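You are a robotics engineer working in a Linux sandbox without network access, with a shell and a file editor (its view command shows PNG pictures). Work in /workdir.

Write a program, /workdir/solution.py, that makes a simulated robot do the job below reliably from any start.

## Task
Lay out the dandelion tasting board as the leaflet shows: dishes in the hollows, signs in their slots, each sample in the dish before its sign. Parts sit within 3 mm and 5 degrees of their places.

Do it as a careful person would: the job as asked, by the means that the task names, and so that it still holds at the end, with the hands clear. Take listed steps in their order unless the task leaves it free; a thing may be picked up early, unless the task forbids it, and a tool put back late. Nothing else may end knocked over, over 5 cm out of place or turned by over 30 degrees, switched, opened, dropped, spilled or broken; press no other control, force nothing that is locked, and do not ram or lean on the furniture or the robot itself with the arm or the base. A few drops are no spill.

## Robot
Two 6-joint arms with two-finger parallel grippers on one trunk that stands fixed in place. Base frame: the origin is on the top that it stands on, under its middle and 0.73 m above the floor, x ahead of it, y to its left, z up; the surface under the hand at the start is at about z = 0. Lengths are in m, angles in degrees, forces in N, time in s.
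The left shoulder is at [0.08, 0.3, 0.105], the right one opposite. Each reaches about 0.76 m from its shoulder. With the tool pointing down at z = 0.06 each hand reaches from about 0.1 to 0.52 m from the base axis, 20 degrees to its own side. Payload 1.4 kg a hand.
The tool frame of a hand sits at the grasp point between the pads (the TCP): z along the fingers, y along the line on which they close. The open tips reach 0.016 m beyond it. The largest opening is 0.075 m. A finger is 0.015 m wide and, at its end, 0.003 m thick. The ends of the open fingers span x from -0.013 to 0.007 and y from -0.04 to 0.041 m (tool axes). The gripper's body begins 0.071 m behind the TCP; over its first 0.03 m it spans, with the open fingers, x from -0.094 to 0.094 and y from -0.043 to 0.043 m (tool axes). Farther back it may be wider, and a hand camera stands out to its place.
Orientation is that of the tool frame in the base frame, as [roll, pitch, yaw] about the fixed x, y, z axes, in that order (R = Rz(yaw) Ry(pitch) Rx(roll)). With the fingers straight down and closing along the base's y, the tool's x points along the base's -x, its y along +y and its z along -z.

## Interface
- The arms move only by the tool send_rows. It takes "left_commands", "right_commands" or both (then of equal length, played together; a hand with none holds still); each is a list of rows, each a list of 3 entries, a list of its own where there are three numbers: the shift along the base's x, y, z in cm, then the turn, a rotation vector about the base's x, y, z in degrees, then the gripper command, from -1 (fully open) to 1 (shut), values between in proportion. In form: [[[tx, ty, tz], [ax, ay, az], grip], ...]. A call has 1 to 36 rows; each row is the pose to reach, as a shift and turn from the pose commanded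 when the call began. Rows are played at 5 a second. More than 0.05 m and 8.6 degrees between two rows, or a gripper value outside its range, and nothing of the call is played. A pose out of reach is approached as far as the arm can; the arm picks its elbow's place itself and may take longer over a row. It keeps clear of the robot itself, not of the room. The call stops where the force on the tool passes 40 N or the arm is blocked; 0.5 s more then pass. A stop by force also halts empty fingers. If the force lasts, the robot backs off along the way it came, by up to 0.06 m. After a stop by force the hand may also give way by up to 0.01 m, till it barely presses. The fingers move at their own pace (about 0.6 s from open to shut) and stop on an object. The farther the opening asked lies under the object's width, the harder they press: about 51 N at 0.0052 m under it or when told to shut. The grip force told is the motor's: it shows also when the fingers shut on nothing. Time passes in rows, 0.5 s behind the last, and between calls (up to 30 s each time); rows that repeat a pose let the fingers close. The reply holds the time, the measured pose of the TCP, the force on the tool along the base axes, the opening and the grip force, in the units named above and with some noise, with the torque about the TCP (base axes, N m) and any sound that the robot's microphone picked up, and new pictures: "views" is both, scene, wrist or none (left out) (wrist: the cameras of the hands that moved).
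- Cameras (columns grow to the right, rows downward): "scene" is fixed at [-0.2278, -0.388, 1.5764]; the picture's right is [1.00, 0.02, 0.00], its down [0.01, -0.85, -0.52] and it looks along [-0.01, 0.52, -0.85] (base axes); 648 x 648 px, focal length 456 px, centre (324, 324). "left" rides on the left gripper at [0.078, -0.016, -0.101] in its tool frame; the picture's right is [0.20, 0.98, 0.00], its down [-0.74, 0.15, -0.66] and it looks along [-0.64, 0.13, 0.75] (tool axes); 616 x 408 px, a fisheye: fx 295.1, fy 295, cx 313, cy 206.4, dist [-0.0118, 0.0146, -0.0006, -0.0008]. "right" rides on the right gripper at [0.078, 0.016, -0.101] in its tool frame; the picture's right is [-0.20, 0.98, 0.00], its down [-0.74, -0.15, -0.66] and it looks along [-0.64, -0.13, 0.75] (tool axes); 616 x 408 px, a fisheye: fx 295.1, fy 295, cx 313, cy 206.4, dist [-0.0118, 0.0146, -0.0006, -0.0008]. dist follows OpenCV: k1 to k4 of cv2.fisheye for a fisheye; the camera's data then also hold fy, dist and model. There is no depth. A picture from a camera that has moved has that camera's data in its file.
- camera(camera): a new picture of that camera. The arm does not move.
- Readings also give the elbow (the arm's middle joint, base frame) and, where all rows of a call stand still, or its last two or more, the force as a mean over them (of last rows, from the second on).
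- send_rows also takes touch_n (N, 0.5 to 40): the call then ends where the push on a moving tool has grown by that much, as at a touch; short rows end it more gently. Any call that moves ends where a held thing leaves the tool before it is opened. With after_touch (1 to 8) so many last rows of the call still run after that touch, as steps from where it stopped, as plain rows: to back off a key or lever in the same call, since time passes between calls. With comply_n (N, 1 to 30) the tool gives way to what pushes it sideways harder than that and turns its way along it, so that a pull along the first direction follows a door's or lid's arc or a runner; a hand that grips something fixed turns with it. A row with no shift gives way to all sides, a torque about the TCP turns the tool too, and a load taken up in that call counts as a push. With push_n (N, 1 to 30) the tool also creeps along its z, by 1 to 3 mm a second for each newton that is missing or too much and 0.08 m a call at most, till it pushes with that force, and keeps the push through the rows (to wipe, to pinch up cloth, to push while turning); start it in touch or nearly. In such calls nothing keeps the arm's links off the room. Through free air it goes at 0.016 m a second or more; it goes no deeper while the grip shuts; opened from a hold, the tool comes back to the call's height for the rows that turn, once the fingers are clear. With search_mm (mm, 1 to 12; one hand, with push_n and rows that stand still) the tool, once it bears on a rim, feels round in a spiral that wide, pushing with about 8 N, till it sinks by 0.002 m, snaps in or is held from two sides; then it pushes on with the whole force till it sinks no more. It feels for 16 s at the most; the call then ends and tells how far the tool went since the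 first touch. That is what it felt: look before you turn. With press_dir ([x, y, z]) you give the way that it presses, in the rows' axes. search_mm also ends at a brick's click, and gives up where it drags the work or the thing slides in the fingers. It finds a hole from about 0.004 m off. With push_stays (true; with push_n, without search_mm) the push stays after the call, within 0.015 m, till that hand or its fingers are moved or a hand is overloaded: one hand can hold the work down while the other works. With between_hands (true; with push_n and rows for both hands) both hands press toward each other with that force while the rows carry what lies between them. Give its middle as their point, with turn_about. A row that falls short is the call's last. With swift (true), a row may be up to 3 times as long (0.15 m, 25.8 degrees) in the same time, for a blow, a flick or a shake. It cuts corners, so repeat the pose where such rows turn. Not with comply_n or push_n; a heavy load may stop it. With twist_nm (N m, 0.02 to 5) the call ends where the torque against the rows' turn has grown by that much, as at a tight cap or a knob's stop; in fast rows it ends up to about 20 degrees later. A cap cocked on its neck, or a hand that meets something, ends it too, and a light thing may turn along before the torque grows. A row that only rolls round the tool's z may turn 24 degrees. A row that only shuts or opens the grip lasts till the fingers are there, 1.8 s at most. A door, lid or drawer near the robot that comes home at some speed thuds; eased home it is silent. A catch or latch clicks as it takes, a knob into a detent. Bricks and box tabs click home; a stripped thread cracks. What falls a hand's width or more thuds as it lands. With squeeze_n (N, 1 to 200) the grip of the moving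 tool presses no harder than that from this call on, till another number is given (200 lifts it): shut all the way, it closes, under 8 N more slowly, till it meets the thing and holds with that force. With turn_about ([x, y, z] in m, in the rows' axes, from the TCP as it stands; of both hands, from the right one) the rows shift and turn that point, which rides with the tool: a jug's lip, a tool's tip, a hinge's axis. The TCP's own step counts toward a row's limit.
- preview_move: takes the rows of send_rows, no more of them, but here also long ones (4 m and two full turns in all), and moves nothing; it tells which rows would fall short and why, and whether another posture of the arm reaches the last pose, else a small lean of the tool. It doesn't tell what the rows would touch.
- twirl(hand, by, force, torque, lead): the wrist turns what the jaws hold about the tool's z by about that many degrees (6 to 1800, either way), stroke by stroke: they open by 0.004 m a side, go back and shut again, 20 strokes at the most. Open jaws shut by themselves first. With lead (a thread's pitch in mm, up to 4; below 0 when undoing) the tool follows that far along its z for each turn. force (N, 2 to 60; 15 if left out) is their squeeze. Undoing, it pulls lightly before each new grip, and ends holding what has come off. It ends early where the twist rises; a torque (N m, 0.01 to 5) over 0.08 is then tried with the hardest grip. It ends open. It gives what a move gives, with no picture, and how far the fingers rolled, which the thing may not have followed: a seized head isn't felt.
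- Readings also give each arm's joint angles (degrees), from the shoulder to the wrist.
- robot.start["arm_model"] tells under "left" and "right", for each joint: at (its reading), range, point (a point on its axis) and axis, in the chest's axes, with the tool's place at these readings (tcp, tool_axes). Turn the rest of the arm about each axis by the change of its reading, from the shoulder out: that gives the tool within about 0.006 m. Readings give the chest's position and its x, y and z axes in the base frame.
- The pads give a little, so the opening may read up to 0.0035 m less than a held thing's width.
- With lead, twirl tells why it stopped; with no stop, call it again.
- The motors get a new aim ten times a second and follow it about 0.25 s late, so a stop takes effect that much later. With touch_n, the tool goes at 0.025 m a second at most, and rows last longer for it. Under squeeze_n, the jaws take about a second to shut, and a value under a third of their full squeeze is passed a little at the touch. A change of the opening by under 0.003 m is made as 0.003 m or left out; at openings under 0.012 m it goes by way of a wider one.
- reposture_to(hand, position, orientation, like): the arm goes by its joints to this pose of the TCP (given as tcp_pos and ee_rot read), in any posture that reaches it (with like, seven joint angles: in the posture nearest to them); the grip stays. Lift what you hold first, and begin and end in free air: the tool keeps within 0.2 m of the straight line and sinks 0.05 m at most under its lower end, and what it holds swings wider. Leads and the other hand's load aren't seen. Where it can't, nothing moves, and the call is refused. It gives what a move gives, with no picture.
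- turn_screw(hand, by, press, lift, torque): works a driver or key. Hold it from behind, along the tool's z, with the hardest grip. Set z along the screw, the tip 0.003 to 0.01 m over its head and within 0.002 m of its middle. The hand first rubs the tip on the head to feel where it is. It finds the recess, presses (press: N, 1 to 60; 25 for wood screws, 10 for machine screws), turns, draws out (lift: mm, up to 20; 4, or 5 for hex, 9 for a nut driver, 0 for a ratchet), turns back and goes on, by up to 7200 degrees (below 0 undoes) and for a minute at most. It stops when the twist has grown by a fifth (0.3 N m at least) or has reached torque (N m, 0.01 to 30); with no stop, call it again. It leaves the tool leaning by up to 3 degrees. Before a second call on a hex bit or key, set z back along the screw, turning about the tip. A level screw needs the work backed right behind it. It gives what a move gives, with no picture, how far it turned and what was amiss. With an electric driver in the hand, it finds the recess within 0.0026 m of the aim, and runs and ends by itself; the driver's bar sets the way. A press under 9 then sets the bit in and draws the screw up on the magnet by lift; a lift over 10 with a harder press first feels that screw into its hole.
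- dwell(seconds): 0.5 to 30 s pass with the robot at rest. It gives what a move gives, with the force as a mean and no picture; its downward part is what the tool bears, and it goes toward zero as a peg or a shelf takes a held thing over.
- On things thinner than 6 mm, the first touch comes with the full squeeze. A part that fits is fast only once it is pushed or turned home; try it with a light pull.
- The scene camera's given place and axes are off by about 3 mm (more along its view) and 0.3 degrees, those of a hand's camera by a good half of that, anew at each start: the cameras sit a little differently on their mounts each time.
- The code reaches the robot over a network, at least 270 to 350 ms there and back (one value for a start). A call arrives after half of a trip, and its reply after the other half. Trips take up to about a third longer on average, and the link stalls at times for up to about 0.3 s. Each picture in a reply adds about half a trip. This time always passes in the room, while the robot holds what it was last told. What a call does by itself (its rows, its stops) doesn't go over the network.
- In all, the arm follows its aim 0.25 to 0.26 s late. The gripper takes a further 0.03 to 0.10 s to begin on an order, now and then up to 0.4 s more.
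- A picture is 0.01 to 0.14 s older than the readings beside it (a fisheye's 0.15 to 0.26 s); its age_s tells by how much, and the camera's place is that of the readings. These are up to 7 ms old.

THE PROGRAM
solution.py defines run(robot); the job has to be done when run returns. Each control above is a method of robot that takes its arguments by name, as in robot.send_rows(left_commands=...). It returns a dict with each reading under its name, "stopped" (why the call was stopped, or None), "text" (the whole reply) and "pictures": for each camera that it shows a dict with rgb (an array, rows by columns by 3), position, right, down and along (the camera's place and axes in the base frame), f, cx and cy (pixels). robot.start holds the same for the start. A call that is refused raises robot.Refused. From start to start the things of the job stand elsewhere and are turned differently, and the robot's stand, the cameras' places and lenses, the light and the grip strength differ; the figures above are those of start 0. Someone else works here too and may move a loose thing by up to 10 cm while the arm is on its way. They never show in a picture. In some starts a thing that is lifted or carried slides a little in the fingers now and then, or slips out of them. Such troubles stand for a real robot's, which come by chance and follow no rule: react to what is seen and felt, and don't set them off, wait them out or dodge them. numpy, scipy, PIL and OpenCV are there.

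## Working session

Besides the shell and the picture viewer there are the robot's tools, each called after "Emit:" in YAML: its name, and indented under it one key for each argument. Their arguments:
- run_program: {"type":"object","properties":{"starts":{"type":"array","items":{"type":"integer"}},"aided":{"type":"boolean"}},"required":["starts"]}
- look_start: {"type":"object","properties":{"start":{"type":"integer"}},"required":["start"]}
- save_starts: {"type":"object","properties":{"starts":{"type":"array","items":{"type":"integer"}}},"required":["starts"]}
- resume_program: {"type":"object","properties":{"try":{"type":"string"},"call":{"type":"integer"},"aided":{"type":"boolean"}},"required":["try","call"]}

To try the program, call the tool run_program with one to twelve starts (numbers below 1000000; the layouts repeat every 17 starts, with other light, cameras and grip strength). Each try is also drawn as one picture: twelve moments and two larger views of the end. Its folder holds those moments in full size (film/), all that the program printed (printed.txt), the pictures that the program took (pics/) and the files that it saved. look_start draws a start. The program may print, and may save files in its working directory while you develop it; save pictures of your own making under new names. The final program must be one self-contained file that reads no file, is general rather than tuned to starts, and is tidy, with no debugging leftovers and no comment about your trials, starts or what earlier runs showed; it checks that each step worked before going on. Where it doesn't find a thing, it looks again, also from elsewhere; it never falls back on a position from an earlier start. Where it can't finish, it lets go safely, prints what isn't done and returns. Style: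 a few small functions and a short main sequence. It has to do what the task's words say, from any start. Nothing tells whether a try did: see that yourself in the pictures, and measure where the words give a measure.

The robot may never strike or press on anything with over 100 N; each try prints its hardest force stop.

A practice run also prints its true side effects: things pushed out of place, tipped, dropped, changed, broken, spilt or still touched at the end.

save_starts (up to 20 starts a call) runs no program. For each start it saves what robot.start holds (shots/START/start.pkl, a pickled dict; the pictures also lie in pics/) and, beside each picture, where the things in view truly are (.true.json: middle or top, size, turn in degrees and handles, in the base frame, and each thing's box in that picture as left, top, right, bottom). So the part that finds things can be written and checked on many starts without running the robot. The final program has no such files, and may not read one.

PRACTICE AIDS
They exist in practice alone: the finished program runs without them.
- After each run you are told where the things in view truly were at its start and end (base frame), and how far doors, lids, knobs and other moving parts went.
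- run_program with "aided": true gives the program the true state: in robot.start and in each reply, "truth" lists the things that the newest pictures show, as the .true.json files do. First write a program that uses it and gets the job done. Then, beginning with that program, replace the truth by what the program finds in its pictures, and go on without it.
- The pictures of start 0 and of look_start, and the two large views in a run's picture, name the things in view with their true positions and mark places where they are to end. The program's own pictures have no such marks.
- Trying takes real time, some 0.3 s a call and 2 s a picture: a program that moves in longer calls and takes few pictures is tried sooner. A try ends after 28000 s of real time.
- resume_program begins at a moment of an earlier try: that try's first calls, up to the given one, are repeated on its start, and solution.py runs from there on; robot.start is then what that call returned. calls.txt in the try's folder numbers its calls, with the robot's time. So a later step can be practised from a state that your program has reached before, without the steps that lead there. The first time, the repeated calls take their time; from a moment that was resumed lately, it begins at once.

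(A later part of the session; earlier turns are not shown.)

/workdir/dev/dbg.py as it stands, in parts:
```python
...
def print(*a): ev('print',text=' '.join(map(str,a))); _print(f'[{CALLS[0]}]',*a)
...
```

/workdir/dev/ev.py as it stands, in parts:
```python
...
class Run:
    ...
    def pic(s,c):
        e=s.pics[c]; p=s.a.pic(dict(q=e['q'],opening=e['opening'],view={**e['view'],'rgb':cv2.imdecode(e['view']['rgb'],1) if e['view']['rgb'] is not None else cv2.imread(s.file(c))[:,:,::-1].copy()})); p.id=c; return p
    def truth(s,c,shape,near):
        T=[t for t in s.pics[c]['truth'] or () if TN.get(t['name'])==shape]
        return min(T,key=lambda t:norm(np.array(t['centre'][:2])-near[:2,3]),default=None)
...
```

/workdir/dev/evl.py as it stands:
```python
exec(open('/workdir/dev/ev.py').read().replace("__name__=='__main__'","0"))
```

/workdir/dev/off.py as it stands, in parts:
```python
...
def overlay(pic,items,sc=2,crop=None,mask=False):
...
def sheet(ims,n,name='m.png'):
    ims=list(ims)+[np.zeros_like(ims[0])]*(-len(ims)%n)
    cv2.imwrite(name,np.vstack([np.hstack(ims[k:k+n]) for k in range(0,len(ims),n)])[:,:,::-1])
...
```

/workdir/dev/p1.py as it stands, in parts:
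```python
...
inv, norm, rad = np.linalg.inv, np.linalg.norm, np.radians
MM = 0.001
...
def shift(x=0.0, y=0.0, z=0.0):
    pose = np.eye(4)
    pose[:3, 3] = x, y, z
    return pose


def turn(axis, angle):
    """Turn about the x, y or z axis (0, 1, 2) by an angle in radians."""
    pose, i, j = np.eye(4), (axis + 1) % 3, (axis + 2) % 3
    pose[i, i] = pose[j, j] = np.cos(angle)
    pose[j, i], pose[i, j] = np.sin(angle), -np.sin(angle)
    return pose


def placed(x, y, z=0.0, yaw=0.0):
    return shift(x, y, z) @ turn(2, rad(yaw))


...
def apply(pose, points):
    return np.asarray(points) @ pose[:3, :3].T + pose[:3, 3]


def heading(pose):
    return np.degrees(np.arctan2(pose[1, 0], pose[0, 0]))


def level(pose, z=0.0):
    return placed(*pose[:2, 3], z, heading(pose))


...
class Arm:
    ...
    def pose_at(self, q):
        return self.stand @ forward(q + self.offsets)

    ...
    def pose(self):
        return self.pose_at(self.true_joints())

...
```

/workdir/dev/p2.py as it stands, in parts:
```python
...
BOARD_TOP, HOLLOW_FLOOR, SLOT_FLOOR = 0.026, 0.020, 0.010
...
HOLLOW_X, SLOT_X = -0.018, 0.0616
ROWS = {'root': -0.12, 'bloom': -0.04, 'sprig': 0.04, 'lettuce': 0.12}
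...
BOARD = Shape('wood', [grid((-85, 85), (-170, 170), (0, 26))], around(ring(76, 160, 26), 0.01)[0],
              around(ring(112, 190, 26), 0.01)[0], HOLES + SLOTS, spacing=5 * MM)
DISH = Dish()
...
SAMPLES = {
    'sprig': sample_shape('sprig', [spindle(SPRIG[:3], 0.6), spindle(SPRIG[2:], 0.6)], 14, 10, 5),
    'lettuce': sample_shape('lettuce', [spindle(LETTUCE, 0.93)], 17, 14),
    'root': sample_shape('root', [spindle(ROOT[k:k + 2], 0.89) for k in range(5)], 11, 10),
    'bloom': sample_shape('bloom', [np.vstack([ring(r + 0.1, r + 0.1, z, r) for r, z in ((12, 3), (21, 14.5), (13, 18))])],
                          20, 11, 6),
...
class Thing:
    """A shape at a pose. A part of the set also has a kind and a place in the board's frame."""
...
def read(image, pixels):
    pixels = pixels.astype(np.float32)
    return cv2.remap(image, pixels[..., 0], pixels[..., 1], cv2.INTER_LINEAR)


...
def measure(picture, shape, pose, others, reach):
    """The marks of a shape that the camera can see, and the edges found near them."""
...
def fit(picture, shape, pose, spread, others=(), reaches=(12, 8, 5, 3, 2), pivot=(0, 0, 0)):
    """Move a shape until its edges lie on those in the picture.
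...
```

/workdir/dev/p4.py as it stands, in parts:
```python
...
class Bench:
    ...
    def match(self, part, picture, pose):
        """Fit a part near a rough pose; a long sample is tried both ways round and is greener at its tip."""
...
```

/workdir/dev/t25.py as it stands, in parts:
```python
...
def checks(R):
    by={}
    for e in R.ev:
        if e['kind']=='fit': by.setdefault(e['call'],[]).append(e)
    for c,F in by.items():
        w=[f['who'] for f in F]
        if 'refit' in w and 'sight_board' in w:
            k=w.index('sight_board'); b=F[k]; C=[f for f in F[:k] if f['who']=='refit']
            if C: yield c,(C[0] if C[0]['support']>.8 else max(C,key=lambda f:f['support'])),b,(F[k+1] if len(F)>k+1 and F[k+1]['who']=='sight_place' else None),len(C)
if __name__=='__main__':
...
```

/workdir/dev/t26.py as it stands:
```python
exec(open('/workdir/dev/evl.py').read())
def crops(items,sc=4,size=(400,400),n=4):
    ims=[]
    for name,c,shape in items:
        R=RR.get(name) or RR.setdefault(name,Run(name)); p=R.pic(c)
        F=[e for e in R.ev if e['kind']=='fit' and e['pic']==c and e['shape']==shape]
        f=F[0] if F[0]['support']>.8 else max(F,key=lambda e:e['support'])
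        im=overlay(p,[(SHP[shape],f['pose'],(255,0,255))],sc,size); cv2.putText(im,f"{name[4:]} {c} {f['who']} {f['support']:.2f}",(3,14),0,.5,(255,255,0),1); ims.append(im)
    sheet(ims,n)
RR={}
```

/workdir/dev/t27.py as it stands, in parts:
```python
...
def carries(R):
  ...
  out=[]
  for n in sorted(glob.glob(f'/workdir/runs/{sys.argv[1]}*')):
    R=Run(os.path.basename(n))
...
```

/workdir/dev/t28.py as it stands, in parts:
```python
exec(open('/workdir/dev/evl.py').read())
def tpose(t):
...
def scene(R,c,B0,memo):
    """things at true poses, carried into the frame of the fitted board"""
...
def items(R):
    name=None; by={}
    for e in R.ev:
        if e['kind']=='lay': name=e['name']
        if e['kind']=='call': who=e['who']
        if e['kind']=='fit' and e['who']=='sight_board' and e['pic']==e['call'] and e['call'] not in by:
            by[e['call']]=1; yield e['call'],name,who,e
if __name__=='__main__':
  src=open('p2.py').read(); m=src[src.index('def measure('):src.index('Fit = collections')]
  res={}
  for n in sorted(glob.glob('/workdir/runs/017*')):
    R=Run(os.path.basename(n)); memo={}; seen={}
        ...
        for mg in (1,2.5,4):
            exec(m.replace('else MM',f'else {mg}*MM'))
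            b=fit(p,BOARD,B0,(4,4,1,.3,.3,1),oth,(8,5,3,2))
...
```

```bash
cd /workdir/dev; cat > t29.py <<'EOF'
exec(open('/workdir/dev/t28.py').read().replace("__name__=='__main__'","0"))
src=open('p2.py').read(); m=src[src.index('def measure('):src.index('Fit = collections')]
exec(m.replace('else MM','else 2.5*MM'))
for n in sorted(glob.glob('/workdir/runs/017*')):
    R=Run(os.path.basename(n)); memo={}; seen={}
    for c,name,who,e in items(R):
        S=scene(R,c,level(e['pose']),memo)
        if name not in ('root','bloom') or not S or 'dish '+name not in S: continue
        kind='check' if 'find' in who else 'hover' if 'hover' in who else None
        if not kind or seen.get((name,kind),0)>=1: continue
        seen[name,kind]=seen.get((name,kind),0)+1
        p=R.pic(c); B0=level(e['pose']); D=S['dish '+name]; oth=list(S.values()); board=Thing('board',BOARD,B0)
        d=fit(p,DISH,B0@shift(HOLLOW_X,ROWS[name],HOLLOW_FLOOR),(3,3,1,.5,.5,1),[o for o in oth if o is not D]+[board],(8,5,3,2))
        b=fit(p,BOARD,B0,(4,4,1,.3,.3,1),oth,(8,5,3,2))
        tb=R.truth(c,'board',B0); td=R.truth(c,'dish',D.pose)
        print(n[-2:],c,name,kind,'logged s%.2f'%e['support'],'b s%.2f n%d'%(b.support,b.count),(apply(b.pose,(0,0,.013))-tb['centre'])*1000,'d s%.2f'%d.support,(apply(d.pose,(0,0,.011))-td['centre'])*1000,'yaw',tb['yaw'])
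EOF
time python3 t29.py
```

```text
10 272 root hover logged s0.94 b s0.94 n112 [ 2.51 -1.14  0.07] d s1.00 [ 0.6  -1.37  0.95] yaw -94.0
10 279 root check logged s0.78 b s0.83 n119 [ 3.39 -1.42  0.02] d s1.00 [ 0.33 -1.47  0.55] yaw -94.0
10 353 bloom hover logged s0.85 b s0.95 n39 [ 0.33 -0.99  0.16] d s1.00 [ 0.57 -0.53  0.65] yaw -94.0
10 358 bloom check logged s0.82 b s0.89 n116 [ 2.6  -0.97 -0.27] d s1.00 [ 0.01 -0.06 -0.44] yaw -94.0
11 257 root hover logged s0.92 b s0.93 n128 [ 1.85 -0.25  0.11] d s1.00 [-0.72 -0.25  0.88] yaw -92.0
11 263 root check logged s0.87 b s0.90 n144 [ 2.92 -1.28 -0.32] d s1.00 [-1.35 -0.99  0.61] yaw -92.0
11 319 bloom hover logged s0.90 b s0.98 n40 [-0.38 -0.57  0.31] d s1.00 [-0.55  0.43  0.89] yaw -92.0
11 324 bloom check logged s0.87 b s0.89 n139 [ 2.19 -0.14 -0.14] d s1.00 [-1.09  1.18 -0.3 ] yaw -92.0
16 468 root hover logged s0.85 b s0.92 n106 [ 1.14 -2.23 -0.53] d s1.00 [-0.86 -0.93  0.95] yaw -93.0
16 475 root check logged s0.83 b s0.92 n126 [ 1.75 -2.06 -0.71] d s1.00 [-1.03 -0.45  0.62] yaw -93.0
16 556 bloom hover logged s0.91 b s1.00 n38 [-1.5  -1.75  0.5 ] d s1.00 [-0.98 -0.56  0.48] yaw -93.0
16 563 bloom check logged s0.81 b s0.83 n139 [ 1.91 -1.55  0.43] d s1.00 [-1.58 -1.02  0.36] yaw -93.0
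t2 479 root hover logged s0.84 b s0.93 n108 [ 1.44 -1.64 -0.63] d s1.00 [-0.95 -0.53  0.99] yaw -91.0
t2 488 root check logged s0.82 b s0.89 n76 [ 2.82 -1.24 -0.06] d s1.00 [ 0.25 -0.64 -0.08] yaw -91.0
t2 502 bloom hover logged s0.87 b s1.00 n39 [-0.11 -2.42  0.14] d s1.00 [ 0.05 -1.01  0.62] yaw -91.0
t2 510 bloom check logged s0.85 b s0.91 n181 [ 2.11 -0.54  0.59] d s1.00 [-1.06 -1.52  0.6 ] yaw -91.0
t4 424 root hover logged s0.92 b s0.93 n113 [ 2.51 -1.4  -0.21] d s1.00 [ 0.74 -0.94  1.18] yaw -94.0
t4 430 root check logged s0.75 b s0.83 n117 [ 3.12 -2.23 -0.34] d s1.00 [ 0.02 -1.51  0.95] yaw -94.0
t4 463 bloom hover logged s1.00 b s1.00 n46 [-0.79 -0.97  0.21] d s1.00 [-0.38 -1.12  0.89] yaw -94.0
t4 470 bloom check logged s0.79 b s0.88 n119 [ 2.33 -1.51 -0.33] d s1.00 [-0.62 -0.63 -0.1 ] yaw -94.0
t5 268 root hover logged s0.90 b s0.92 n123 [ 2.53  0.22 -0.04] d s0.98 [-0.63  0.84  0.79] yaw -92.0
t5 279 root check logged s0.86 b s0.86 n139 [ 3.23 -0.18 -0.37] d s1.00 [-0.96  0.44  0.34] yaw -92.0
t5 331 bloom hover logged s0.91 b s1.00 n60 [-0.23 -0.25  0.37] d s1.00 [-0.54 -0.19  0.64] yaw -92.0
t5 338 bloom check logged s0.80 b s0.87 n130 [2.82 0.26 0.15] d s1.00 [-0.68  0.47 -0.12] yaw -92.0
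t6 466 root hover logged s0.77 b s0.96 n149 [ 1.85 -0.3  -0.06] d s0.95 [-0.5  -0.39  1.22] yaw -95.0
t6 473 root check logged s0.72 b s0.80 n147 [ 3.39 -0.37 -0.31] d s0.99 [-0.59 -0.21  0.75] yaw -95.0
t6 552 bloom hover logged s0.83 b s0.95 n60 [-0.18 -0.62  0.56] d s1.00 [-0.88 -0.55  0.85] yaw -95.0
t6 560 bloom check logged s0.71 b s0.89 n160 [ 1.91 -0.75  0.32] d s1.00 [-1.91 -0.46  0.7 ] yaw -95.0
t7 397 root hover logged s0.91 b s0.96 n114 [ 2.   -0.85 -0.58] d s0.98 [-1.27 -0.19  0.88] yaw -89.0
t7 403 root check logged s0.86 b s0.87 n135 [ 2.14  0.01 -0.06] d s1.00 [-1.57  0.83  0.81] yaw -89.0
t7 480 bloom hover logged s0.88 b s1.00 n40 [-1.09 -1.19  0.37] d s1.00 [-1.33 -0.    0.69] yaw -89.0
t7 485 bloom check logged s0.89 b s0.84 n142 [ 2.29 -0.39  0.19] d s1.00 [-1.88  0.36  0.4 ] yaw -89.0
t9 371 root hover logged s0.90 b s0.82 n93 [ 4.87  1.23 -0.18] d s0.98 [ 2.56 -0.02 -2.91] yaw -94.0
t9 377 root check logged s0.70 b s0.14 n33 [ 2.06 -6.18 -0.3 ] d s0.37 [ 4.53  1.16 -0.09] yaw -94.0
t9 412 bloom hover logged s0.92 b s0.00 n0 [-1.83 -1.01  0.  ] d s0.98 [-1.28  0.67 -4.54] yaw -94.0
t9 417 bloom check logged s0.76 b s0.13 n31 [-0.52 -5.21  0.32] d s0.24 [3.16 2.58 0.1 ] yaw -94.0
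real	0m5.278s
user	0m5.294s
sys	0m0.128s
```

```bash
cd /workdir/dev; cat > t30.py <<'EOF'
exec(open('/workdir/dev/t28.py').read().replace("__name__=='__main__'","0"))
src=open('p2.py').read(); m=src[src.index('def measure('):src.index('Fit = collections')]
exec(m.replace('else MM','else 2.5*MM'))
ims=[]
for n,cs in (('017_start5',(279,338)),):
    R=Run(n); memo={}
    for c,name,who,e in items(R):
        S=scene(R,c,level(e['pose']),memo)
        if c not in cs: continue
        p=R.pic(c); B0=level(e['pose']); D=S['dish '+name]; oth=list(S.values()); board=Thing('board',BOARD,B0)
        d=fit(p,DISH,B0@shift(HOLLOW_X,ROWS[name],HOLLOW_FLOOR),(3,3,1,.5,.5,1),[o for o in oth if o is not D]+[board],(8,5,3,2))
        B=d.pose@inv(inv(B0)@D.pose); B=level(B)
        im=overlay(p,[(BOARD,B,(0,255,255)),(DISH,d.pose,(255,0,255))],2)
        P,px,nm,w=measure(p,BOARD,B,oth,8)
        for u,k in zip(px,w):
            if k>0: cv2.circle(im,tuple(int(v) for v in ((u+.5)*2-.5).round()),1,(255,0,0),-1)
        ims.append(im[:640])
sheet(ims,1)
EOF
python3 t30.py
```

```text
(no output)
```

View /workdir/dev/m.png

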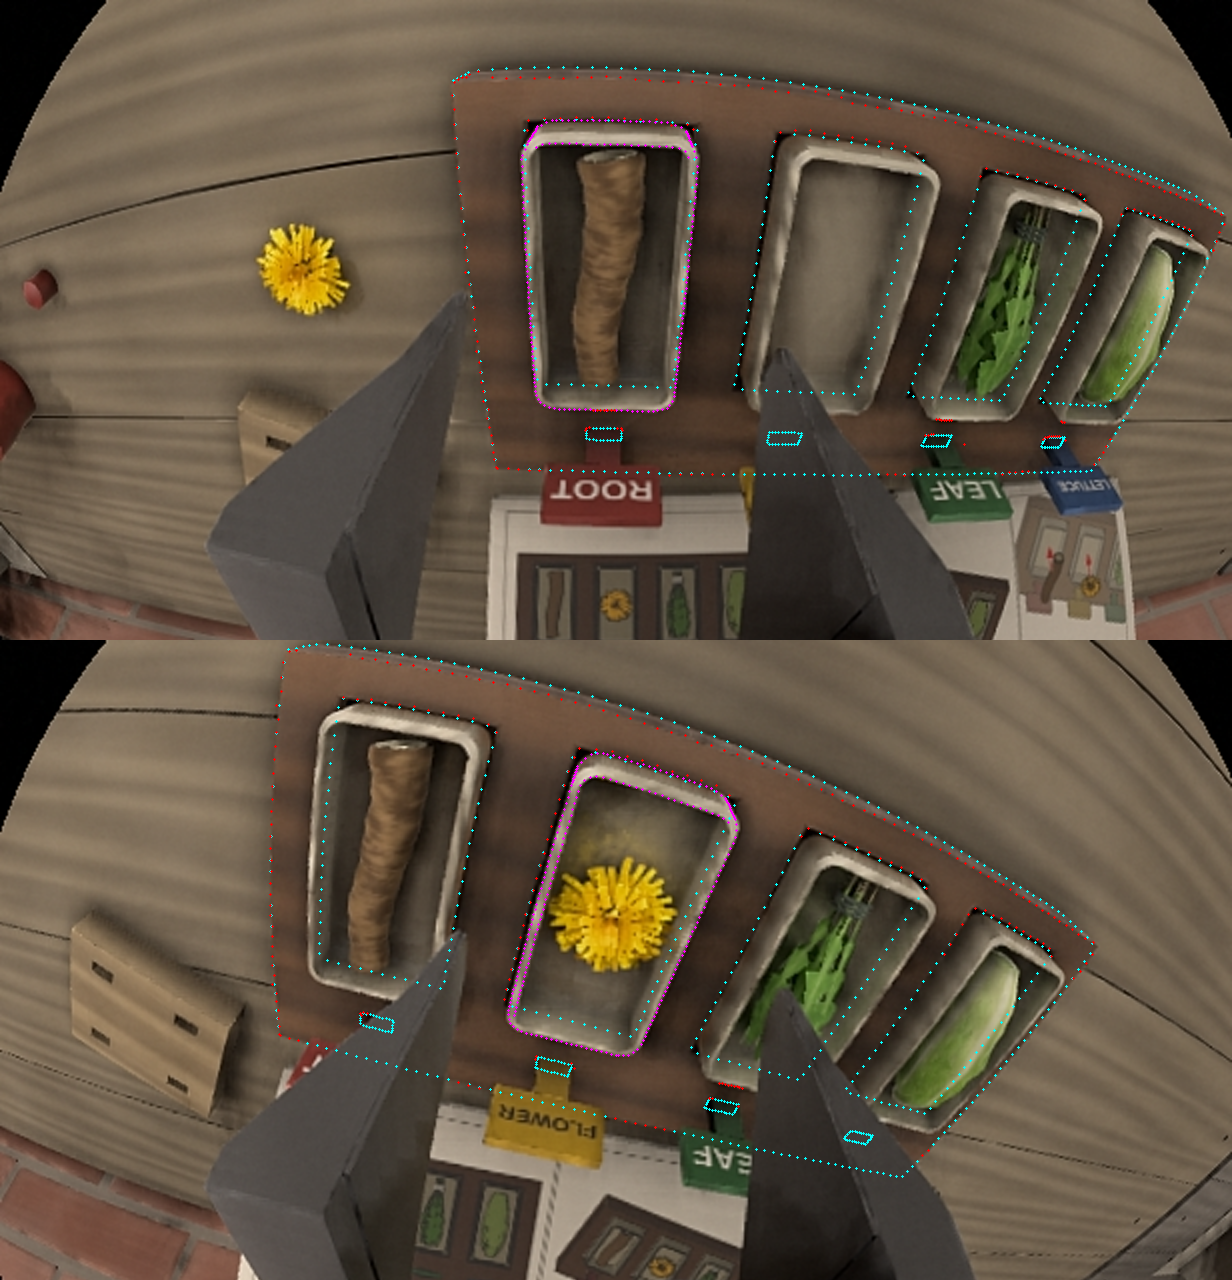

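```bash
cd /workdir/dev; cat > t31.py <<'EOF'
exec(open('/workdir/dev/t28.py').read().replace("__name__=='__main__'","0"))
src=open('p2.py').read(); m=src[src.index('def measure('):src.index('Fit = collections')]
old=BOARD.marks
def top(eye):
    g=old(eye); o=g[-1][0]; return g[:-1]+[(o[o[:,2]>0.025],'wood')]
res={}
for n in sorted(glob.glob('/workdir/runs/017*')):
    if n[-2:] in('t9','t8'): continue
    R=Run(os.path.basename(n)); memo={}; seen={}
    for c,name,who,e in items(R):
        S=scene(R,c,level(e['pose']),memo)
        if name not in SAMPLES or not S or 'dish '+name not in S: continue
        kind='check' if 'find' in who else 'hover' if 'hover' in who else None
        if not kind or seen.get((name,kind),0)>=2: continue
        seen[name,kind]=seen.get((name,kind),0)+1
        p=R.pic(c); B0=level(e['pose']); D=S['dish '+name]; oth=list(S.values()); board=Thing('board',BOARD,B0)
        exec(m)
        d=fit(p,DISH,B0@shift(HOLLOW_X,ROWS[name],HOLLOW_FLOOR),(3,3,1,.5,.5,1),[o for o in oth if o is not D]+[board],(8,5,3,2))
        true=(inv(B0)@D.pose)[:3,3]; B1=level(d.pose@inv(inv(B0)@D.pose)); oth=[Thing(o.name,o.shape,B1@inv(B0)@o.pose) for o in oth]
        for mg in (0,1,2.5):
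            exec(m.replace('else MM',f'else {mg}*MM')); BOARD.marks=top
            b=fit(p,BOARD,B1,(4,4,1,.3,.3,1),oth,(8,5,3,2))
            l=inv(b.pose)@d.pose
            res.setdefault((kind,name,mg),[]).append([*((apply(l,(0,0,.022))-true-(0,0,.022))*1000),heading(l),b.support,b.count,d.support,d.count])
for k in sorted(res): v=np.array(res[k]); print(k,len(v),'mean',v.mean(0).round(2),'sd',v.std(0)[:4].round(2),'min s',v[:,4].min().round(2))
EOF
time python3 t31.py
```

```text
('check', 'bloom', 0) 15 mean [  1.35   0.61  -0.24  -0.16   0.76 185.47   1.   170.47] sd [0.33 0.5  0.3  0.12] min s 0.69
('check', 'bloom', 1) 15 mean [  1.3    0.29  -0.38  -0.17   0.83 166.53   1.   170.47] sd [0.4  0.66 0.23 0.14] min s 0.76
('check', 'bloom', 2.5) 15 mean [  0.68   0.55  -0.23  -0.19   0.96  93.6    1.   170.47] sd [0.65 0.44 0.31 0.17] min s 0.86
('check', 'lettuce', 0) 9 mean [  0.58  -0.05  -0.68  39.28   0.67 112.89   0.99 163.22] sd [ 1.38  1.    0.57 74.8 ] min s 0.14
('check', 'lettuce', 1) 9 mean [  0.61   0.19  -0.99  38.99   0.72  99.22   0.99 163.22] sd [ 1.55  1.05  0.48 74.23] min s 0.15
('check', 'lettuce', 2.5) 9 mean [ -0.03  -0.46  -0.3   39.4    0.81  49.44   0.99 163.22] sd [ 0.55  0.83  0.37 74.72] min s 0.16
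('check', 'root', 0) 15 mean [  1.17   0.47   0.53  -0.11   0.8  189.93   1.   165.  ] sd [0.6  0.54 0.28 0.14] min s 0.7
('check', 'root', 1) 15 mean [  1.08   0.4    0.48  -0.1    0.88 164.53   1.   165.  ] sd [0.68 0.56 0.5  0.16] min s 0.76
('check', 'root', 2.5) 15 mean [  0.35   0.3    0.42  -0.16   0.95  88.93   1.   165.  ] sd [1.09 0.61 0.44 0.12] min s 0.86
('check', 'sprig', 0) 10 mean [  1.56   0.65  -0.67  -0.45   0.77 179.1    0.99 164.  ] sd [0.41 0.71 0.39 0.28] min s 0.6
('check', 'sprig', 1) 10 mean [  1.6    0.84  -0.81  -0.48   0.83 156.2    0.99 164.  ] sd [0.41 0.71 0.38 0.24] min s 0.72
('check', 'sprig', 2.5) 10 mean [  0.52   0.74  -0.79  -0.28   0.97  81.7    0.99 164.  ] sd [0.86 0.43 0.34 0.27] min s 0.9
('hover', 'bloom', 0) 16 mean [  0.14   0.56   0.44   0.07   0.82  97.94   1.   125.81] sd [0.37 0.49 0.21 0.15] min s 0.76
('hover', 'bloom', 1) 16 mean [  0.13   0.56   0.35   0.04   0.9   77.06   1.   125.81] sd [0.37 0.48 0.14 0.13] min s 0.83
('hover', 'bloom', 2.5) 16 mean [  0.08   0.26   0.34   0.08   0.86  35.88   1.   125.81] sd [0.34 0.17 0.2  0.15] min s 0.0
('hover', 'lettuce', 0) 14 mean [  0.53  -0.97   0.57  25.35   0.72 146.57   0.96 105.79] sd [ 0.95  0.92  0.31 63.02] min s 0.2
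('hover', 'lettuce', 1) 14 mean [  0.49  -0.96   0.5   25.35   0.83 112.36   0.96 105.79] sd [ 0.97  0.87  0.24 62.94] min s 0.28
('hover', 'lettuce', 2.5) 14 mean [ -0.18  -1.08   0.79  25.44   0.87  45.64   0.96 105.79] sd [ 0.67  0.82  0.51 62.93] min s 0.28
('hover', 'root', 0) 16 mean [  1.17   0.44   1.06   0.01   0.84 185.56   0.99 111.25] sd [0.6  0.54 0.24 0.14] min s 0.75
('hover', 'root', 1) 16 mean [  1.05   0.42   1.06   0.03   0.92 142.62   0.99 111.25] sd [0.59 0.55 0.26 0.16] min s 0.82
('hover', 'root', 2.5) 16 mean [  0.68   0.32   0.92   0.05   0.98  69.38   0.99 111.25] sd [0.93 0.59 0.38 0.18] min s 0.91
('hover', 'sprig', 0) 16 mean [  1.19  -0.22   0.4   -0.24   0.77 195.62   0.98 111.75] sd [0.39 0.53 0.14 0.15] min s 0.71
('hover', 'sprig', 1) 16 mean [  1.18  -0.11   0.2   -0.19   0.87 152.94   0.98 111.75] sd [0.4  0.3  0.25 0.16] min s 0.82
('hover', 'sprig', 2.5) 16 mean [ -0.24  -0.53   0.34   0.05   0.99  49.19   0.98 111.75] sd [0.59 0.58 0.25 0.24] min s 0.95
real	0m22.585s
user	0m22.362s
sys	0m0.168s
```

```bash
cd /workdir/dev; cat > t32.py <<'EOF'
exec(open('/workdir/dev/t28.py').read().replace("__name__=='__main__'","0"))
def unflip(p,ref): return p@turn(2,np.pi) if p[:3,0]@ref[:3,0]<0 else p
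def collect(runs,kinds=('check',),limit=9):
    out=[]
    for n in runs:
        R=Run(os.path.basename(n)); memo={}; last={}
        for c,name,who,e in items(R):
            S=scene(R,c,level(e['pose']),memo)
            if name not in SAMPLES or not S or 'dish '+name not in S or name not in S: continue
            kind='check' if 'find' in who else 'hover' if 'hover' in who else None
            if kind not in kinds: continue
            t=R.truth(c,name,S[name].pose); td=R.truth(c,'dish',S['dish '+name].pose)
            if not t or t['tilt']>6 or norm(np.subtract(t['centre'],td['centre'])[:2])>0.012 or last.get(name)==t['centre']: continue
            last[name]=t['centre']; B0=level(e['pose'])
            for k in S:
                if k.startswith('dish'): S[k].pose=unflip(S[k].pose,B0)
            out.append(dict(run=n[-2:],c=c,name=name,kind=kind,p=R.pic(c),S=S,B0=B0,t=t,td=td))
    return out
if __name__=='__main__':
    res={}
    for it in collect(sorted(glob.glob('/workdir/runs/017*'))):
        p,S,B0,name=it['p'],it['S'],it['B0'],it['name']; D=S['dish '+name]; board=Thing('board',BOARD,B0)
        d=fit(p,DISH,B0@shift(HOLLOW_X,ROWS[name],HOLLOW_FLOOR),(3,3,1,.5,.5,1),[o for o in S.values() if o is not D]+[board],(8,5,3,2))
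        if d.support<.8: continue
        true=(inv(D.pose)@S[name].pose); oth=[Thing(o.name,o.shape,d.pose@inv(D.pose)@o.pose) for k,o in S.items() if k!=name]
        f=fit(p,SAMPLES[name],d.pose@shift(z=.004),(8,8,.3,.5,.5,10),oth)
        l=inv(d.pose)@f.pose
        res.setdefault(name,[]).append((it['run'],it['c'],[*((l-true)[:3,3]*1000),(heading(l)-heading(true)+180)%360-180 if name!='bloom' else 0,f.support,f.count],true[:2,3]*1000,heading(true)))
    for k,L in res.items():
        v=np.array([l[2] for l in L]); print(k,len(v),'mean',v.mean(0),'sd',v.std(0),'min s',v[:,4].min().round(2))
        for l in L:
            if np.abs(l[2]-v.mean(0))[:2].max()>1.4: print('    ',l[0],l[1],np.round(l[2],1),'true',l[3],round(l[4]))
EOF
time python3 t32.py
```

```text
sprig 11 mean [ 1.27 -0.14  0.01  0.25  0.96 86.27] sd [0.71 0.4  0.01 0.5  0.03 4.43] min s 0.9
lettuce 14 mean [-1.87 -0.56  0.02 -0.61  0.91 96.36] sd [ 0.56  0.4   0.02  0.51  0.09 13.09] min s 0.74
root 21 mean [  0.22   0.37  -0.03  -0.15   0.97 112.52] sd [0.69 0.48 0.02 0.5  0.02 5.16] min s 0.94
     10 339 [  2.1   0.4  -0.    0.4   0.9 118. ] true [ 1.07 -0.93] 0
bloom 35 mean [-1.39 -0.59  0.    0.    0.98 60.43] sd [0.45 0.63 0.   0.   0.02 2.57] min s 0.93
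real	0m9.655s
user	0m9.017s
sys	0m0.723s
```

```bash
cd /workdir/dev; cat > t33.py <<'EOF'
exec(open('/workdir/dev/t27.py').read().replace("__name__=='__main__'","0"))
def trel(R,c,name,near):
    t=R.truth(c,name,near); d=R.truth(c,'dish',near); b=R.truth(c,'board',near)
    if not(t and d and b): return None
    return apply(inv(placed(*d['centre'][:2],0,b['yaw']+90)),t['centre'])*1000,t
def lasts(run):
  for n in sorted(glob.glob(f'/workdir/runs/{run}*')):
    R=Run(os.path.basename(n)); first=set()
    for k in carries(R):
        if k['name'] not in SAMPLES or k['w']<12 or k['rec']: continue
        c=max(c for c in R.pics if c<k['c1']); F=[e for e in R.ev if e['kind']=='fit' and e['pic']==c]
        s=[f for f in F if f['who']=='slid']; d=[f for f in F if f['who']=='sight_place']; nx=[x for x in R.pics if x>k['c1']]
        if not s or not d or not nx: continue
        yield n,R,k,c,s[0],d[0],nx[0],k['name'] not in first
        first.add(k['name'])
if __name__=='__main__':
  res={}
  for n,R,k,c,s,d,nx,first in lasts(sys.argv[1]):
    name=k['name']; a=trel(R,c,name,s['pose']); b=trel(R,nx,name,s['pose'])
    if not a or not b or b[1]['tilt']>6: continue
    l=inv(d['pose'])@s['pose']; e=apply(l,(0,0,SAMPLES[name].high[2]/2))*1000+[0,0,20]
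    tool=R.a.pose_at(R.pics[c]['q']); tl=inv(d['pose'])@tool
    res.setdefault((name,first),[]).append([*(e-a[0]),*(b[0]-a[0]),*b[0][:2],*e[:2],np.degrees(np.arctan2(tl[0,2],-tl[2,2])),a[1]['tilt'],k['w']])
  for k,v in sorted(res.items()):
    v=np.array(v); print(k,len(v)); print('   mean est-true',v.mean(0)[:3],'release',v.mean(0)[3:6],'final',v.mean(0)[6:8],'est',v.mean(0)[8:10],v.mean(0)[10:]); print('   sd           ',v.std(0)[:3],'       ',v.std(0)[3:6],'     ',v.std(0)[6:8],'   ',v.std(0)[8:10],v.std(0)[10:])
EOF
time python3 t33.py 017
```

```text
('bloom', False) 32
   mean est-true [ 0.8  -2.03  0.53] release [-0.69 -0.03 -0.84] final [-1.56  1.59] est [-0.07 -0.41] [ 0.11  1.47 36.42]
   sd            [1.17 1.28 0.89]         [0.77 0.36 0.57]       [1.25 1.09]     [0.44 0.47] [0.17 0.97 1.03]
('bloom', True) 9
   mean est-true [ 0.69 -0.3  -1.68] release [-0.23  0.11 -2.33] final [-1.   -0.25] est [-0.08 -0.66] [ 0.23  1.22 36.97]
   sd            [0.8  0.44 0.26]         [0.63 0.31 0.67]       [1.15 0.62]     [0.85 0.47] [0.76 0.92 0.74]
('lettuce', False) 6
   mean est-true [-1.33  0.38 -2.54] release [-0.66 -0.19 -8.5 ] final [ 0.5  -0.62] est [-0.17 -0.05] [-5.24  5.17 33.25]
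   sd            [0.51 0.58 2.74]         [2.06 0.67 3.73]       [4.48 1.57]     [2.98 0.86] [3.88 3.8  0.32]
('lettuce', True) 8
   mean est-true [-1.13  0.28 -1.13] release [ 0.12  0.02 -7.25] final [ 0.63 -0.33] est [-0.63 -0.06] [-2.74  2.   33.76]
   sd            [0.61 0.51 0.73]         [0.6  0.02 0.97]       [0.87 0.86]     [0.58 0.54] [2.44 0.71 1.01]
('root', False) 15
   mean est-true [ 2.13  0.59 -0.67] release [-0.27 -0.08 -2.13] final [-0.69 -0.83] est [ 1.71 -0.16] [-2.43  1.33 19.42]
   sd            [0.97 0.37 0.95]         [0.44 0.24 0.96]       [1.38 0.68]     [1.26 0.58] [1.23 0.7  0.21]
('root', True) 9
   mean est-true [ 2.5   0.6  -1.08] release [-0.12  0.11 -2.78] final [-1.08 -0.62] est [ 1.54 -0.12] [-0.33  1.11 19.63]
   sd            [0.65 0.58 0.45]         [0.31 0.32 0.63]       [0.87 0.5 ]     [1.   0.36] [0.95 0.31 0.12]
('sprig', True) 8
   mean est-true [ 2.22  0.61 -2.42] release [ 0.11  0.26 -2.38] final [-1.37 -0.31] est [0.74 0.04] [ 0.48  0.75 30.26]
   sd            [0.82 0.35 0.5 ]         [0.59 0.45 0.48]       [0.86 0.64]     [0.54 0.55] [0.55 0.43 0.42]
real	0m0.956s
user	0m1.039s
sys	0m0.074s
```

```bash
cd /workdir/dev; cat > t34.py <<'EOF'
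exec(open('/workdir/dev/evl.py').read())
import re
seen={}
for n in sorted(glob.glob(f'/workdir/runs/{sys.argv[1]}*')):
    R=Run(os.path.basename(n))
    for e in R.ev:
        if e['kind']=='call':
            r=e['reply']
            for line in r['text'].split('\n'):
                key=re.sub(r'[-\d.]+','#',line)[:150]
                seen.setdefault(key,[0,line,n[-2:],e['call']])[0]+=1
for k,(c,l,n,call) in seen.items():
    if not re.match(r'(left|right)_',l): print(c,n,call,l[:330])
print(r.keys())
EOF
python3 t34.py 017
```

```text
5531 10 1 t: 6.1
5531 10 1 left joints allow a turn about the tool's z of: [130.0, -130.0]
5531 10 1 chest position: [0.0, 0.0002, 0.1049]
5531 10 1 chest axes: [[1.0, 0.0, 0.0], [0.0, 1.0, 0.0], [0.0, 0.0, 1.0]]
298 10 21 every row is in reach
9 16 434 stopped in row 5 (left hand): the held thing left the tool; the commanded pose is now the measured one
1 t6 496 left hand out of reach, approached as far as the arm can: row 1 (row 1: the arm can't take that pose from this posture; short by 0.0 m and 4.0 degrees)
2 t8 523 left hand would fall short: row 5, 6 (row 5: the arm would meet the robot's body; short by 0.015 m and 7.0 degrees; no clear posture reaches the last pose from here; it does with the tool turned by [-2.0, 14.0, 4.0] degrees about the base axes)
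3 t8 529 left hand out of reach, approached as far as the arm can: row 2 (row 2: the arm would meet the robot's body; short by 0.009 m and 0.0 degrees)
1 t8 536 left hand out of reach, approached as far as the arm can: row 1 (row 1: joint 4 at its end (1 is at the shoulder); short by 0.007 m and 0.0 degrees)
dict_keys(['stopped', 'text', 't', 'left_tcp_pos', 'left_ee_rot', 'left_wrist_force', 'left_wrist_torque', 'left_opening', 'left_grip_force', 'left_joint angles', 'left_elbow', 'right_tcp_pos', 'right_ee_rot', 'right_wrist_force', 'right_wrist_torque', 'right_opening', 'right_grip_force', 'right_joint angles', 'right_elbow', "left joints allow a turn about the tool's z of", 'chest position', 'chest axes'])
```

```bash
cd /workdir/dev; cat > t35.py <<'EOF'
exec(open('/workdir/dev/evl.py').read())
R=Run(sys.argv[1]); lo,hi=map(int,sys.argv[2:4])
for e in R.ev:
    if lo<=e['call']<=hi:
        if e['kind']=='call':
            r=e['reply']
            if 'left_tcp_pos' in r: print(e['call'],e['n'],'/'.join(e['who'][-4:-1]),(np.array(r['left_tcp_pos'])*1000).round(),r['left_ee_rot'],'q',np.round(r['left_joint angles']),'F%.0f'%norm(r['left_wrist_force']),'op%.0f'%(r['left_opening']*1000),[l[:140] for l in r['text'].split('\n') if 'reach' in l or 'short' in l or 'stopped' in l] or '')
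        if e['kind']=='reach': print('     goal',(e['goal'][:3,3]*1000).round(),'miss',(e['miss']*1000).round(1),'sag',np.degrees(e['sag']).round(1))
EOF
python3 t35.py 017_start8 521 540
```

```text
521 20 go/travel/swing [142. 201. 115.] [-176.8, 1.6, 137.7] q [ 45. -24.   0. 126.  77.  87.   3.] F1 op75 
522 6 plan/allows/grip [141. 202. 114.] [-176.8, 1.6, 137.5] q [ 46. -24.   0. 126.  77.  87.   3.] F1 op50 
524 6 plan/allows/grip [141. 202. 114.] [-176.8, 1.7, 137.6] q [ 46. -24.   0. 126.  77.  87.   3.] F1 op40 
526 6 plan/allows/grip [141. 202. 114.] [-176.8, 1.7, 137.6] q [ 46. -24.   0. 126.  77.  87.   3.] F1 op50 
528 19 go/travel/swing [129. 201.  73.] [179.6, -31.8, 98.2] q [ 69.   7.   0. 123.  81.  97. -11.] F1 op50 
529 16 take_hold/_r/settle [129. 201.  71.] [179.6, -31.9, 98.1] q [ 69.   7.   0. 124.  80.  97. -11.] F1 op50 ["left hand out of reach, approached as far as the arm can: row 2 (row 2: the arm would meet the robot's body; short by 0.009 m and 0.0 degree"]
     goal [144. 200.  52.] miss [-0.3 -2.4 24.5] sag [-0.   2.5  2.5 -2.5  0.2 -0.1]
530 17 take_hold/_r/settle [129. 201.  71.] [179.6, -31.9, 98.1] q [ 69.   7.   0. 124.  80.  97. -11.] F1 op50 ["left hand out of reach, approached as far as the arm can: row 1 (row 1: the arm would meet the robot's body; short by 0.017 m and 3.0 degree"]
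     goal [144. 199.  20.] miss [-0.3 -2.2 56.5] sag [ 0.3  2.5  2.5 -2.5  0.5 -0.3]
531 13 take_hold/_r/settle [130. 202.  70.] [179.5, -32.8, 96.3] q [ 70.   8.   0. 124.  80.  98. -12.] F1 op50 ["left hand out of reach, approached as far as the arm can: row 5 (row 5: the arm would meet the robot's body; short by 0.004 m and 2.0 degree"]
     goal [144. 199.  20.] miss [ 0.8 -2.  56. ] sag [ 0.3  2.5  2.5 -2.5  0.4 -0.2]
532 13 take_hold/_r/settle [130. 201.  69.] [179.6, -32.5, 97.7] q [ 69.   8.   0. 124.  80.  98. -11.] F1 op50 
     goal [143. 199.  20.] miss [ 0.9 -2.2 55.2] sag [ 0.3  2.5  2.5 -2.5  0.4 -0.2]
533 6 attempt/take_hold/grip [130. 201.  69.] [179.5, -32.5, 97.7] q [ 69.   8.   0. 124.  80.  97. -11.] F1 op0 
534 6 recover/let_go/grip [130. 201.  69.] [179.5, -32.5, 97.7] q [ 69.   8.   0. 124.  80.  97. -11.] F1 op6 
535 5 recover/let_go/rise [131. 199.  98.] [179.6, -32.7, 97.7] q [ 69.   6.   0. 119.  87.  98. -11.] F2 op6 
536 3 let_go/rise/slide [131. 199.  99.] [179.6, -32.7, 97.7] q [ 69.   6.   0. 119.  87.  98. -11.] F1 op6 ['left hand out of reach, approached as far as the arm can: row 1 (row 1: joint 4 at its end (1 is at the shoulder); short by 0.007 m and 0.0 ']
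537 19 go/travel/swing [146. 192. 135.] [-177.7, 1.5, 137.7] q [ 47. -22.   0. 120.  80.  88.   5.] F1 op75 
538 6 plan/allows/grip [145. 192. 134.] [-177.6, 1.5, 138.0] q [ 47. -22.   0. 120.  80.  88.   5.] F1 op50 
540 16 go/travel/swing [133. 184.  98.] [-179.0, -16.8, 97.9] q [ 66.  -5.   0. 121.  81.  94. -15.] F1 op50 
```

```bash
cd /workdir/dev; python3 lg.py 017_start6 378 392; python3 lg.py 017_start9 192 225 299 312; python3 lg.py 017_start16 437 440; python3 - <<'EOF'
exec(open('/workdir/dev/evl.py').read())
R=Run('017_start8')
for e in R.ev:
    if e['kind']=='call' and 522<=e['call']<=531: print(e['call'],e['n'],e['reply'].get('t'),e['reply']['text'][:150] if 'left_tcp_pos' not in e['reply'] else '')
EOF
```

```text
378 let_go/rise op35.7
379 let_go/rise op35.7
380 find/go op74.7 <0.89 e[-2 -2 2] y-0 t0/0>
381 allows/grip op53.9
382 plan/allows
383 take_hold/go op53.9 <0.66 e[-4 -2 1] y-0 t0/0>
384 take_hold op53.9 miss[ 0.1 -0.4 -0.1] z60 <0.67 e[-3 -2 1] y0 t0/0>
385 take_hold op53.9 miss[-1.1 0.3 0.2] z28 <0.64 e[-3 -2 1] y1 t0/0>
386 take_hold/grip op32.2 g2
387 take_hold/look op29.5 g6 <0.63 e[-3 -3 1] y0 t0/0>
388 carry_to/rise op29.8 g7
389 carry_to/rise op29.8 g7
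390 carry_to/go op29.8 g7 <0.51 e[-6 0 0] y-0 t1/1> PRINT Trying again: the lettuce cannot be put down as it is held
391 recover/rise op29.8 g7
392 recover/rise op29.8 g7

192 plan/allows
193 take_hold/go op49.9 <0.92 e[-3 -2 -1] y-2 t0/0>
194 take_hold op49.9 miss[0.7 0.6 1. ] z55 <0.92 e[-3 -1 -1] y-2 t0/0>
195 take_hold op49.9 miss[ 0.3 -0.1 0.7] z23 <0.90 e[-2 1 -1] y-1 t0/0>
196 take_hold op49.9 miss[-0.3 0.5 -0.1] z23 <0.90 e[-2 -1 -1] y-2 t0/0>
197 take_hold op49.9 miss[1.2 0. 0. ] z23 <0.90 e[-2 0 -1] y-2 t0/0>
198 take_hold/grip op28.6 g3
199 take_hold/look op28.6 g3 <0.90 e[-2 0 -1] y-2 t0/0>
200 carry_to/rise op28.6 g3
201 carry_to/rise op28.6 g3
202 carry_to/go op28.6 g3 <0.88 e[-1 -1 -1] y-2 t0/1>
203 carry_to op17.9 STOP PRINT Trying again: stopped in row 8 (left hand): the held thing l
204 let_go/grip op23.9
205 let_go/rise op23.9
206 let_go/rise op23.9
207 find/go op74.9 <0.06 e[-24 -2  1] y-19 t170/0>
208 allows/grip op49.9
209 plan/allows
210 take_hold/go op49.9 <0.74 e[ 12 -19  1] y171 t170/0>
211 take_hold op49.9 miss[ 0.2 0.4 -0.3] z55 <0.63 e[ 16 -21  1] y176 t170/0>
212 take_hold op49.9 miss[ 0.9 -0.3 -0.2] z23 <0.63 e[ 16 -21  1] y176 t170/0>
213 take_hold/grip op29.1 g5
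214 take_hold/look op29.1 g6 <0.55 e[ 12 -23  1] y168 t170/0>
215 carry_to/rise op29.1 g5
216 carry_to/rise op29.1 g6
217 carry_to/go op29.1 g6
218 carry_to/go op29.1 g6 <0.56 e[-30  3  1] y167 t170/1>
219 carry_to op29.1 g6 miss[ 0.1 -0.3 -0.3] z75 <0.56 e[-30  4  0] y168 t171/0>
220 carry_to/hover op29.1 g6 miss[-0.6 -0.3 -0.2] z68 <0.52 e[-30  3  1] y168 t171/0>
221 carry_to/hover op29.1 g5 F6 miss[-0.3 -0.1 11.7] z49 <0.57 e[-31  4 -2] y169 t177/2>
222 carry_to/hover op29.1 g5 F5 miss[-2.2 0.  1.9] z48 <0.31 e[-32  3 -6] y170 t166/1> PRINT Trying again: the sprig cannot be put down as it is held
223 recover/rise op29.1 g5
224 recover/rise op29.1 g5
225 recover/go op29.1 g5

299 find/go op74.6 <1.00 e[-3 1 2] y-1 t0/0>
300 allows/grip op53.8
301 plan/allows
302 take_hold/go op53.8 <1.00 e[-3 0 2] y-0 t0/0>
303 take_hold op53.8 miss[-0.1 0.3 -6.6] z61 <1.00 e[-2 0 2] y-0 t0/0>
304 take_hold op53.8 miss[ 0.3 -0.5 0.9] z29 <0.96 e[-2 -1 2] y-0 t0/0>
305 take_hold/grip op34.1 g11
306 take_hold/look op33.0 g7 <0.68 e[-3 -1 2] y-0 t0/0>
307 carry_to/rise op33.0 g8
308 carry_to/rise op33.0 g7
309 carry_to/go op33.0 g6 <0.84 e[-3 1 -2] y-1 t0/2>
310 carry_to op33.0 g7 miss[-0.7 0.5 -0.2] z86 <0.78 e[-3 2 -2] y-0 t2/1>
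311 carry_to/hover op33.0 g8 miss[-0.3 0.6 -0.9] z79 <0.70 e[-4 1 -1] y-0 t3/0> PRINT Trying again: the lettuce cannot be put down as it is held
312 recover/rise op33.0 g7

437 let_go/rise op19.8 PRINT not done: sprig LAY lettuce
438 find/go op74.5 <1.00 e[-3 -1 2] y0 t0/0> PRINT Trying again: no grasp takes the lettuce to its place
439 let_go/rise op74.5
440 let_go/rise op74.5

522 6 1786.8 
523 6 None left hand would fall short: row 5, 6 (row 5: the arm would meet the robot's body; short by 0.015 m and 7.0 degrees; no clear posture reaches the last 
524 6 1789.6 
525 6 None left hand would fall short: row 5, 6 (row 5: the arm would meet the robot's body; short by 0.015 m and 7.0 degrees; no clear posture reaches the last 
526 6 1792.2 
527 6 None every row is in reach
528 19 1797.2 
529 16 1798.7 
530 17 1800.0 
531 13 1802.1 
```

```bash
cd /workdir/dev; cat > t36.py <<'EOF'
exec(open('/workdir/dev/t26.py').read())
crops([('017_start6',380,'lettuce'),('017_start6',385,'lettuce'),('017_start6',387,'lettuce'),('017_start6',390,'lettuce'),('017_start9',304,'lettuce'),('017_start9',306,'lettuce'),('017_start9',311,'lettuce'),('017_start9',207,'sprig')],3,(330,420))
EOF
python3 t36.py
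```

```text
(no output)
```

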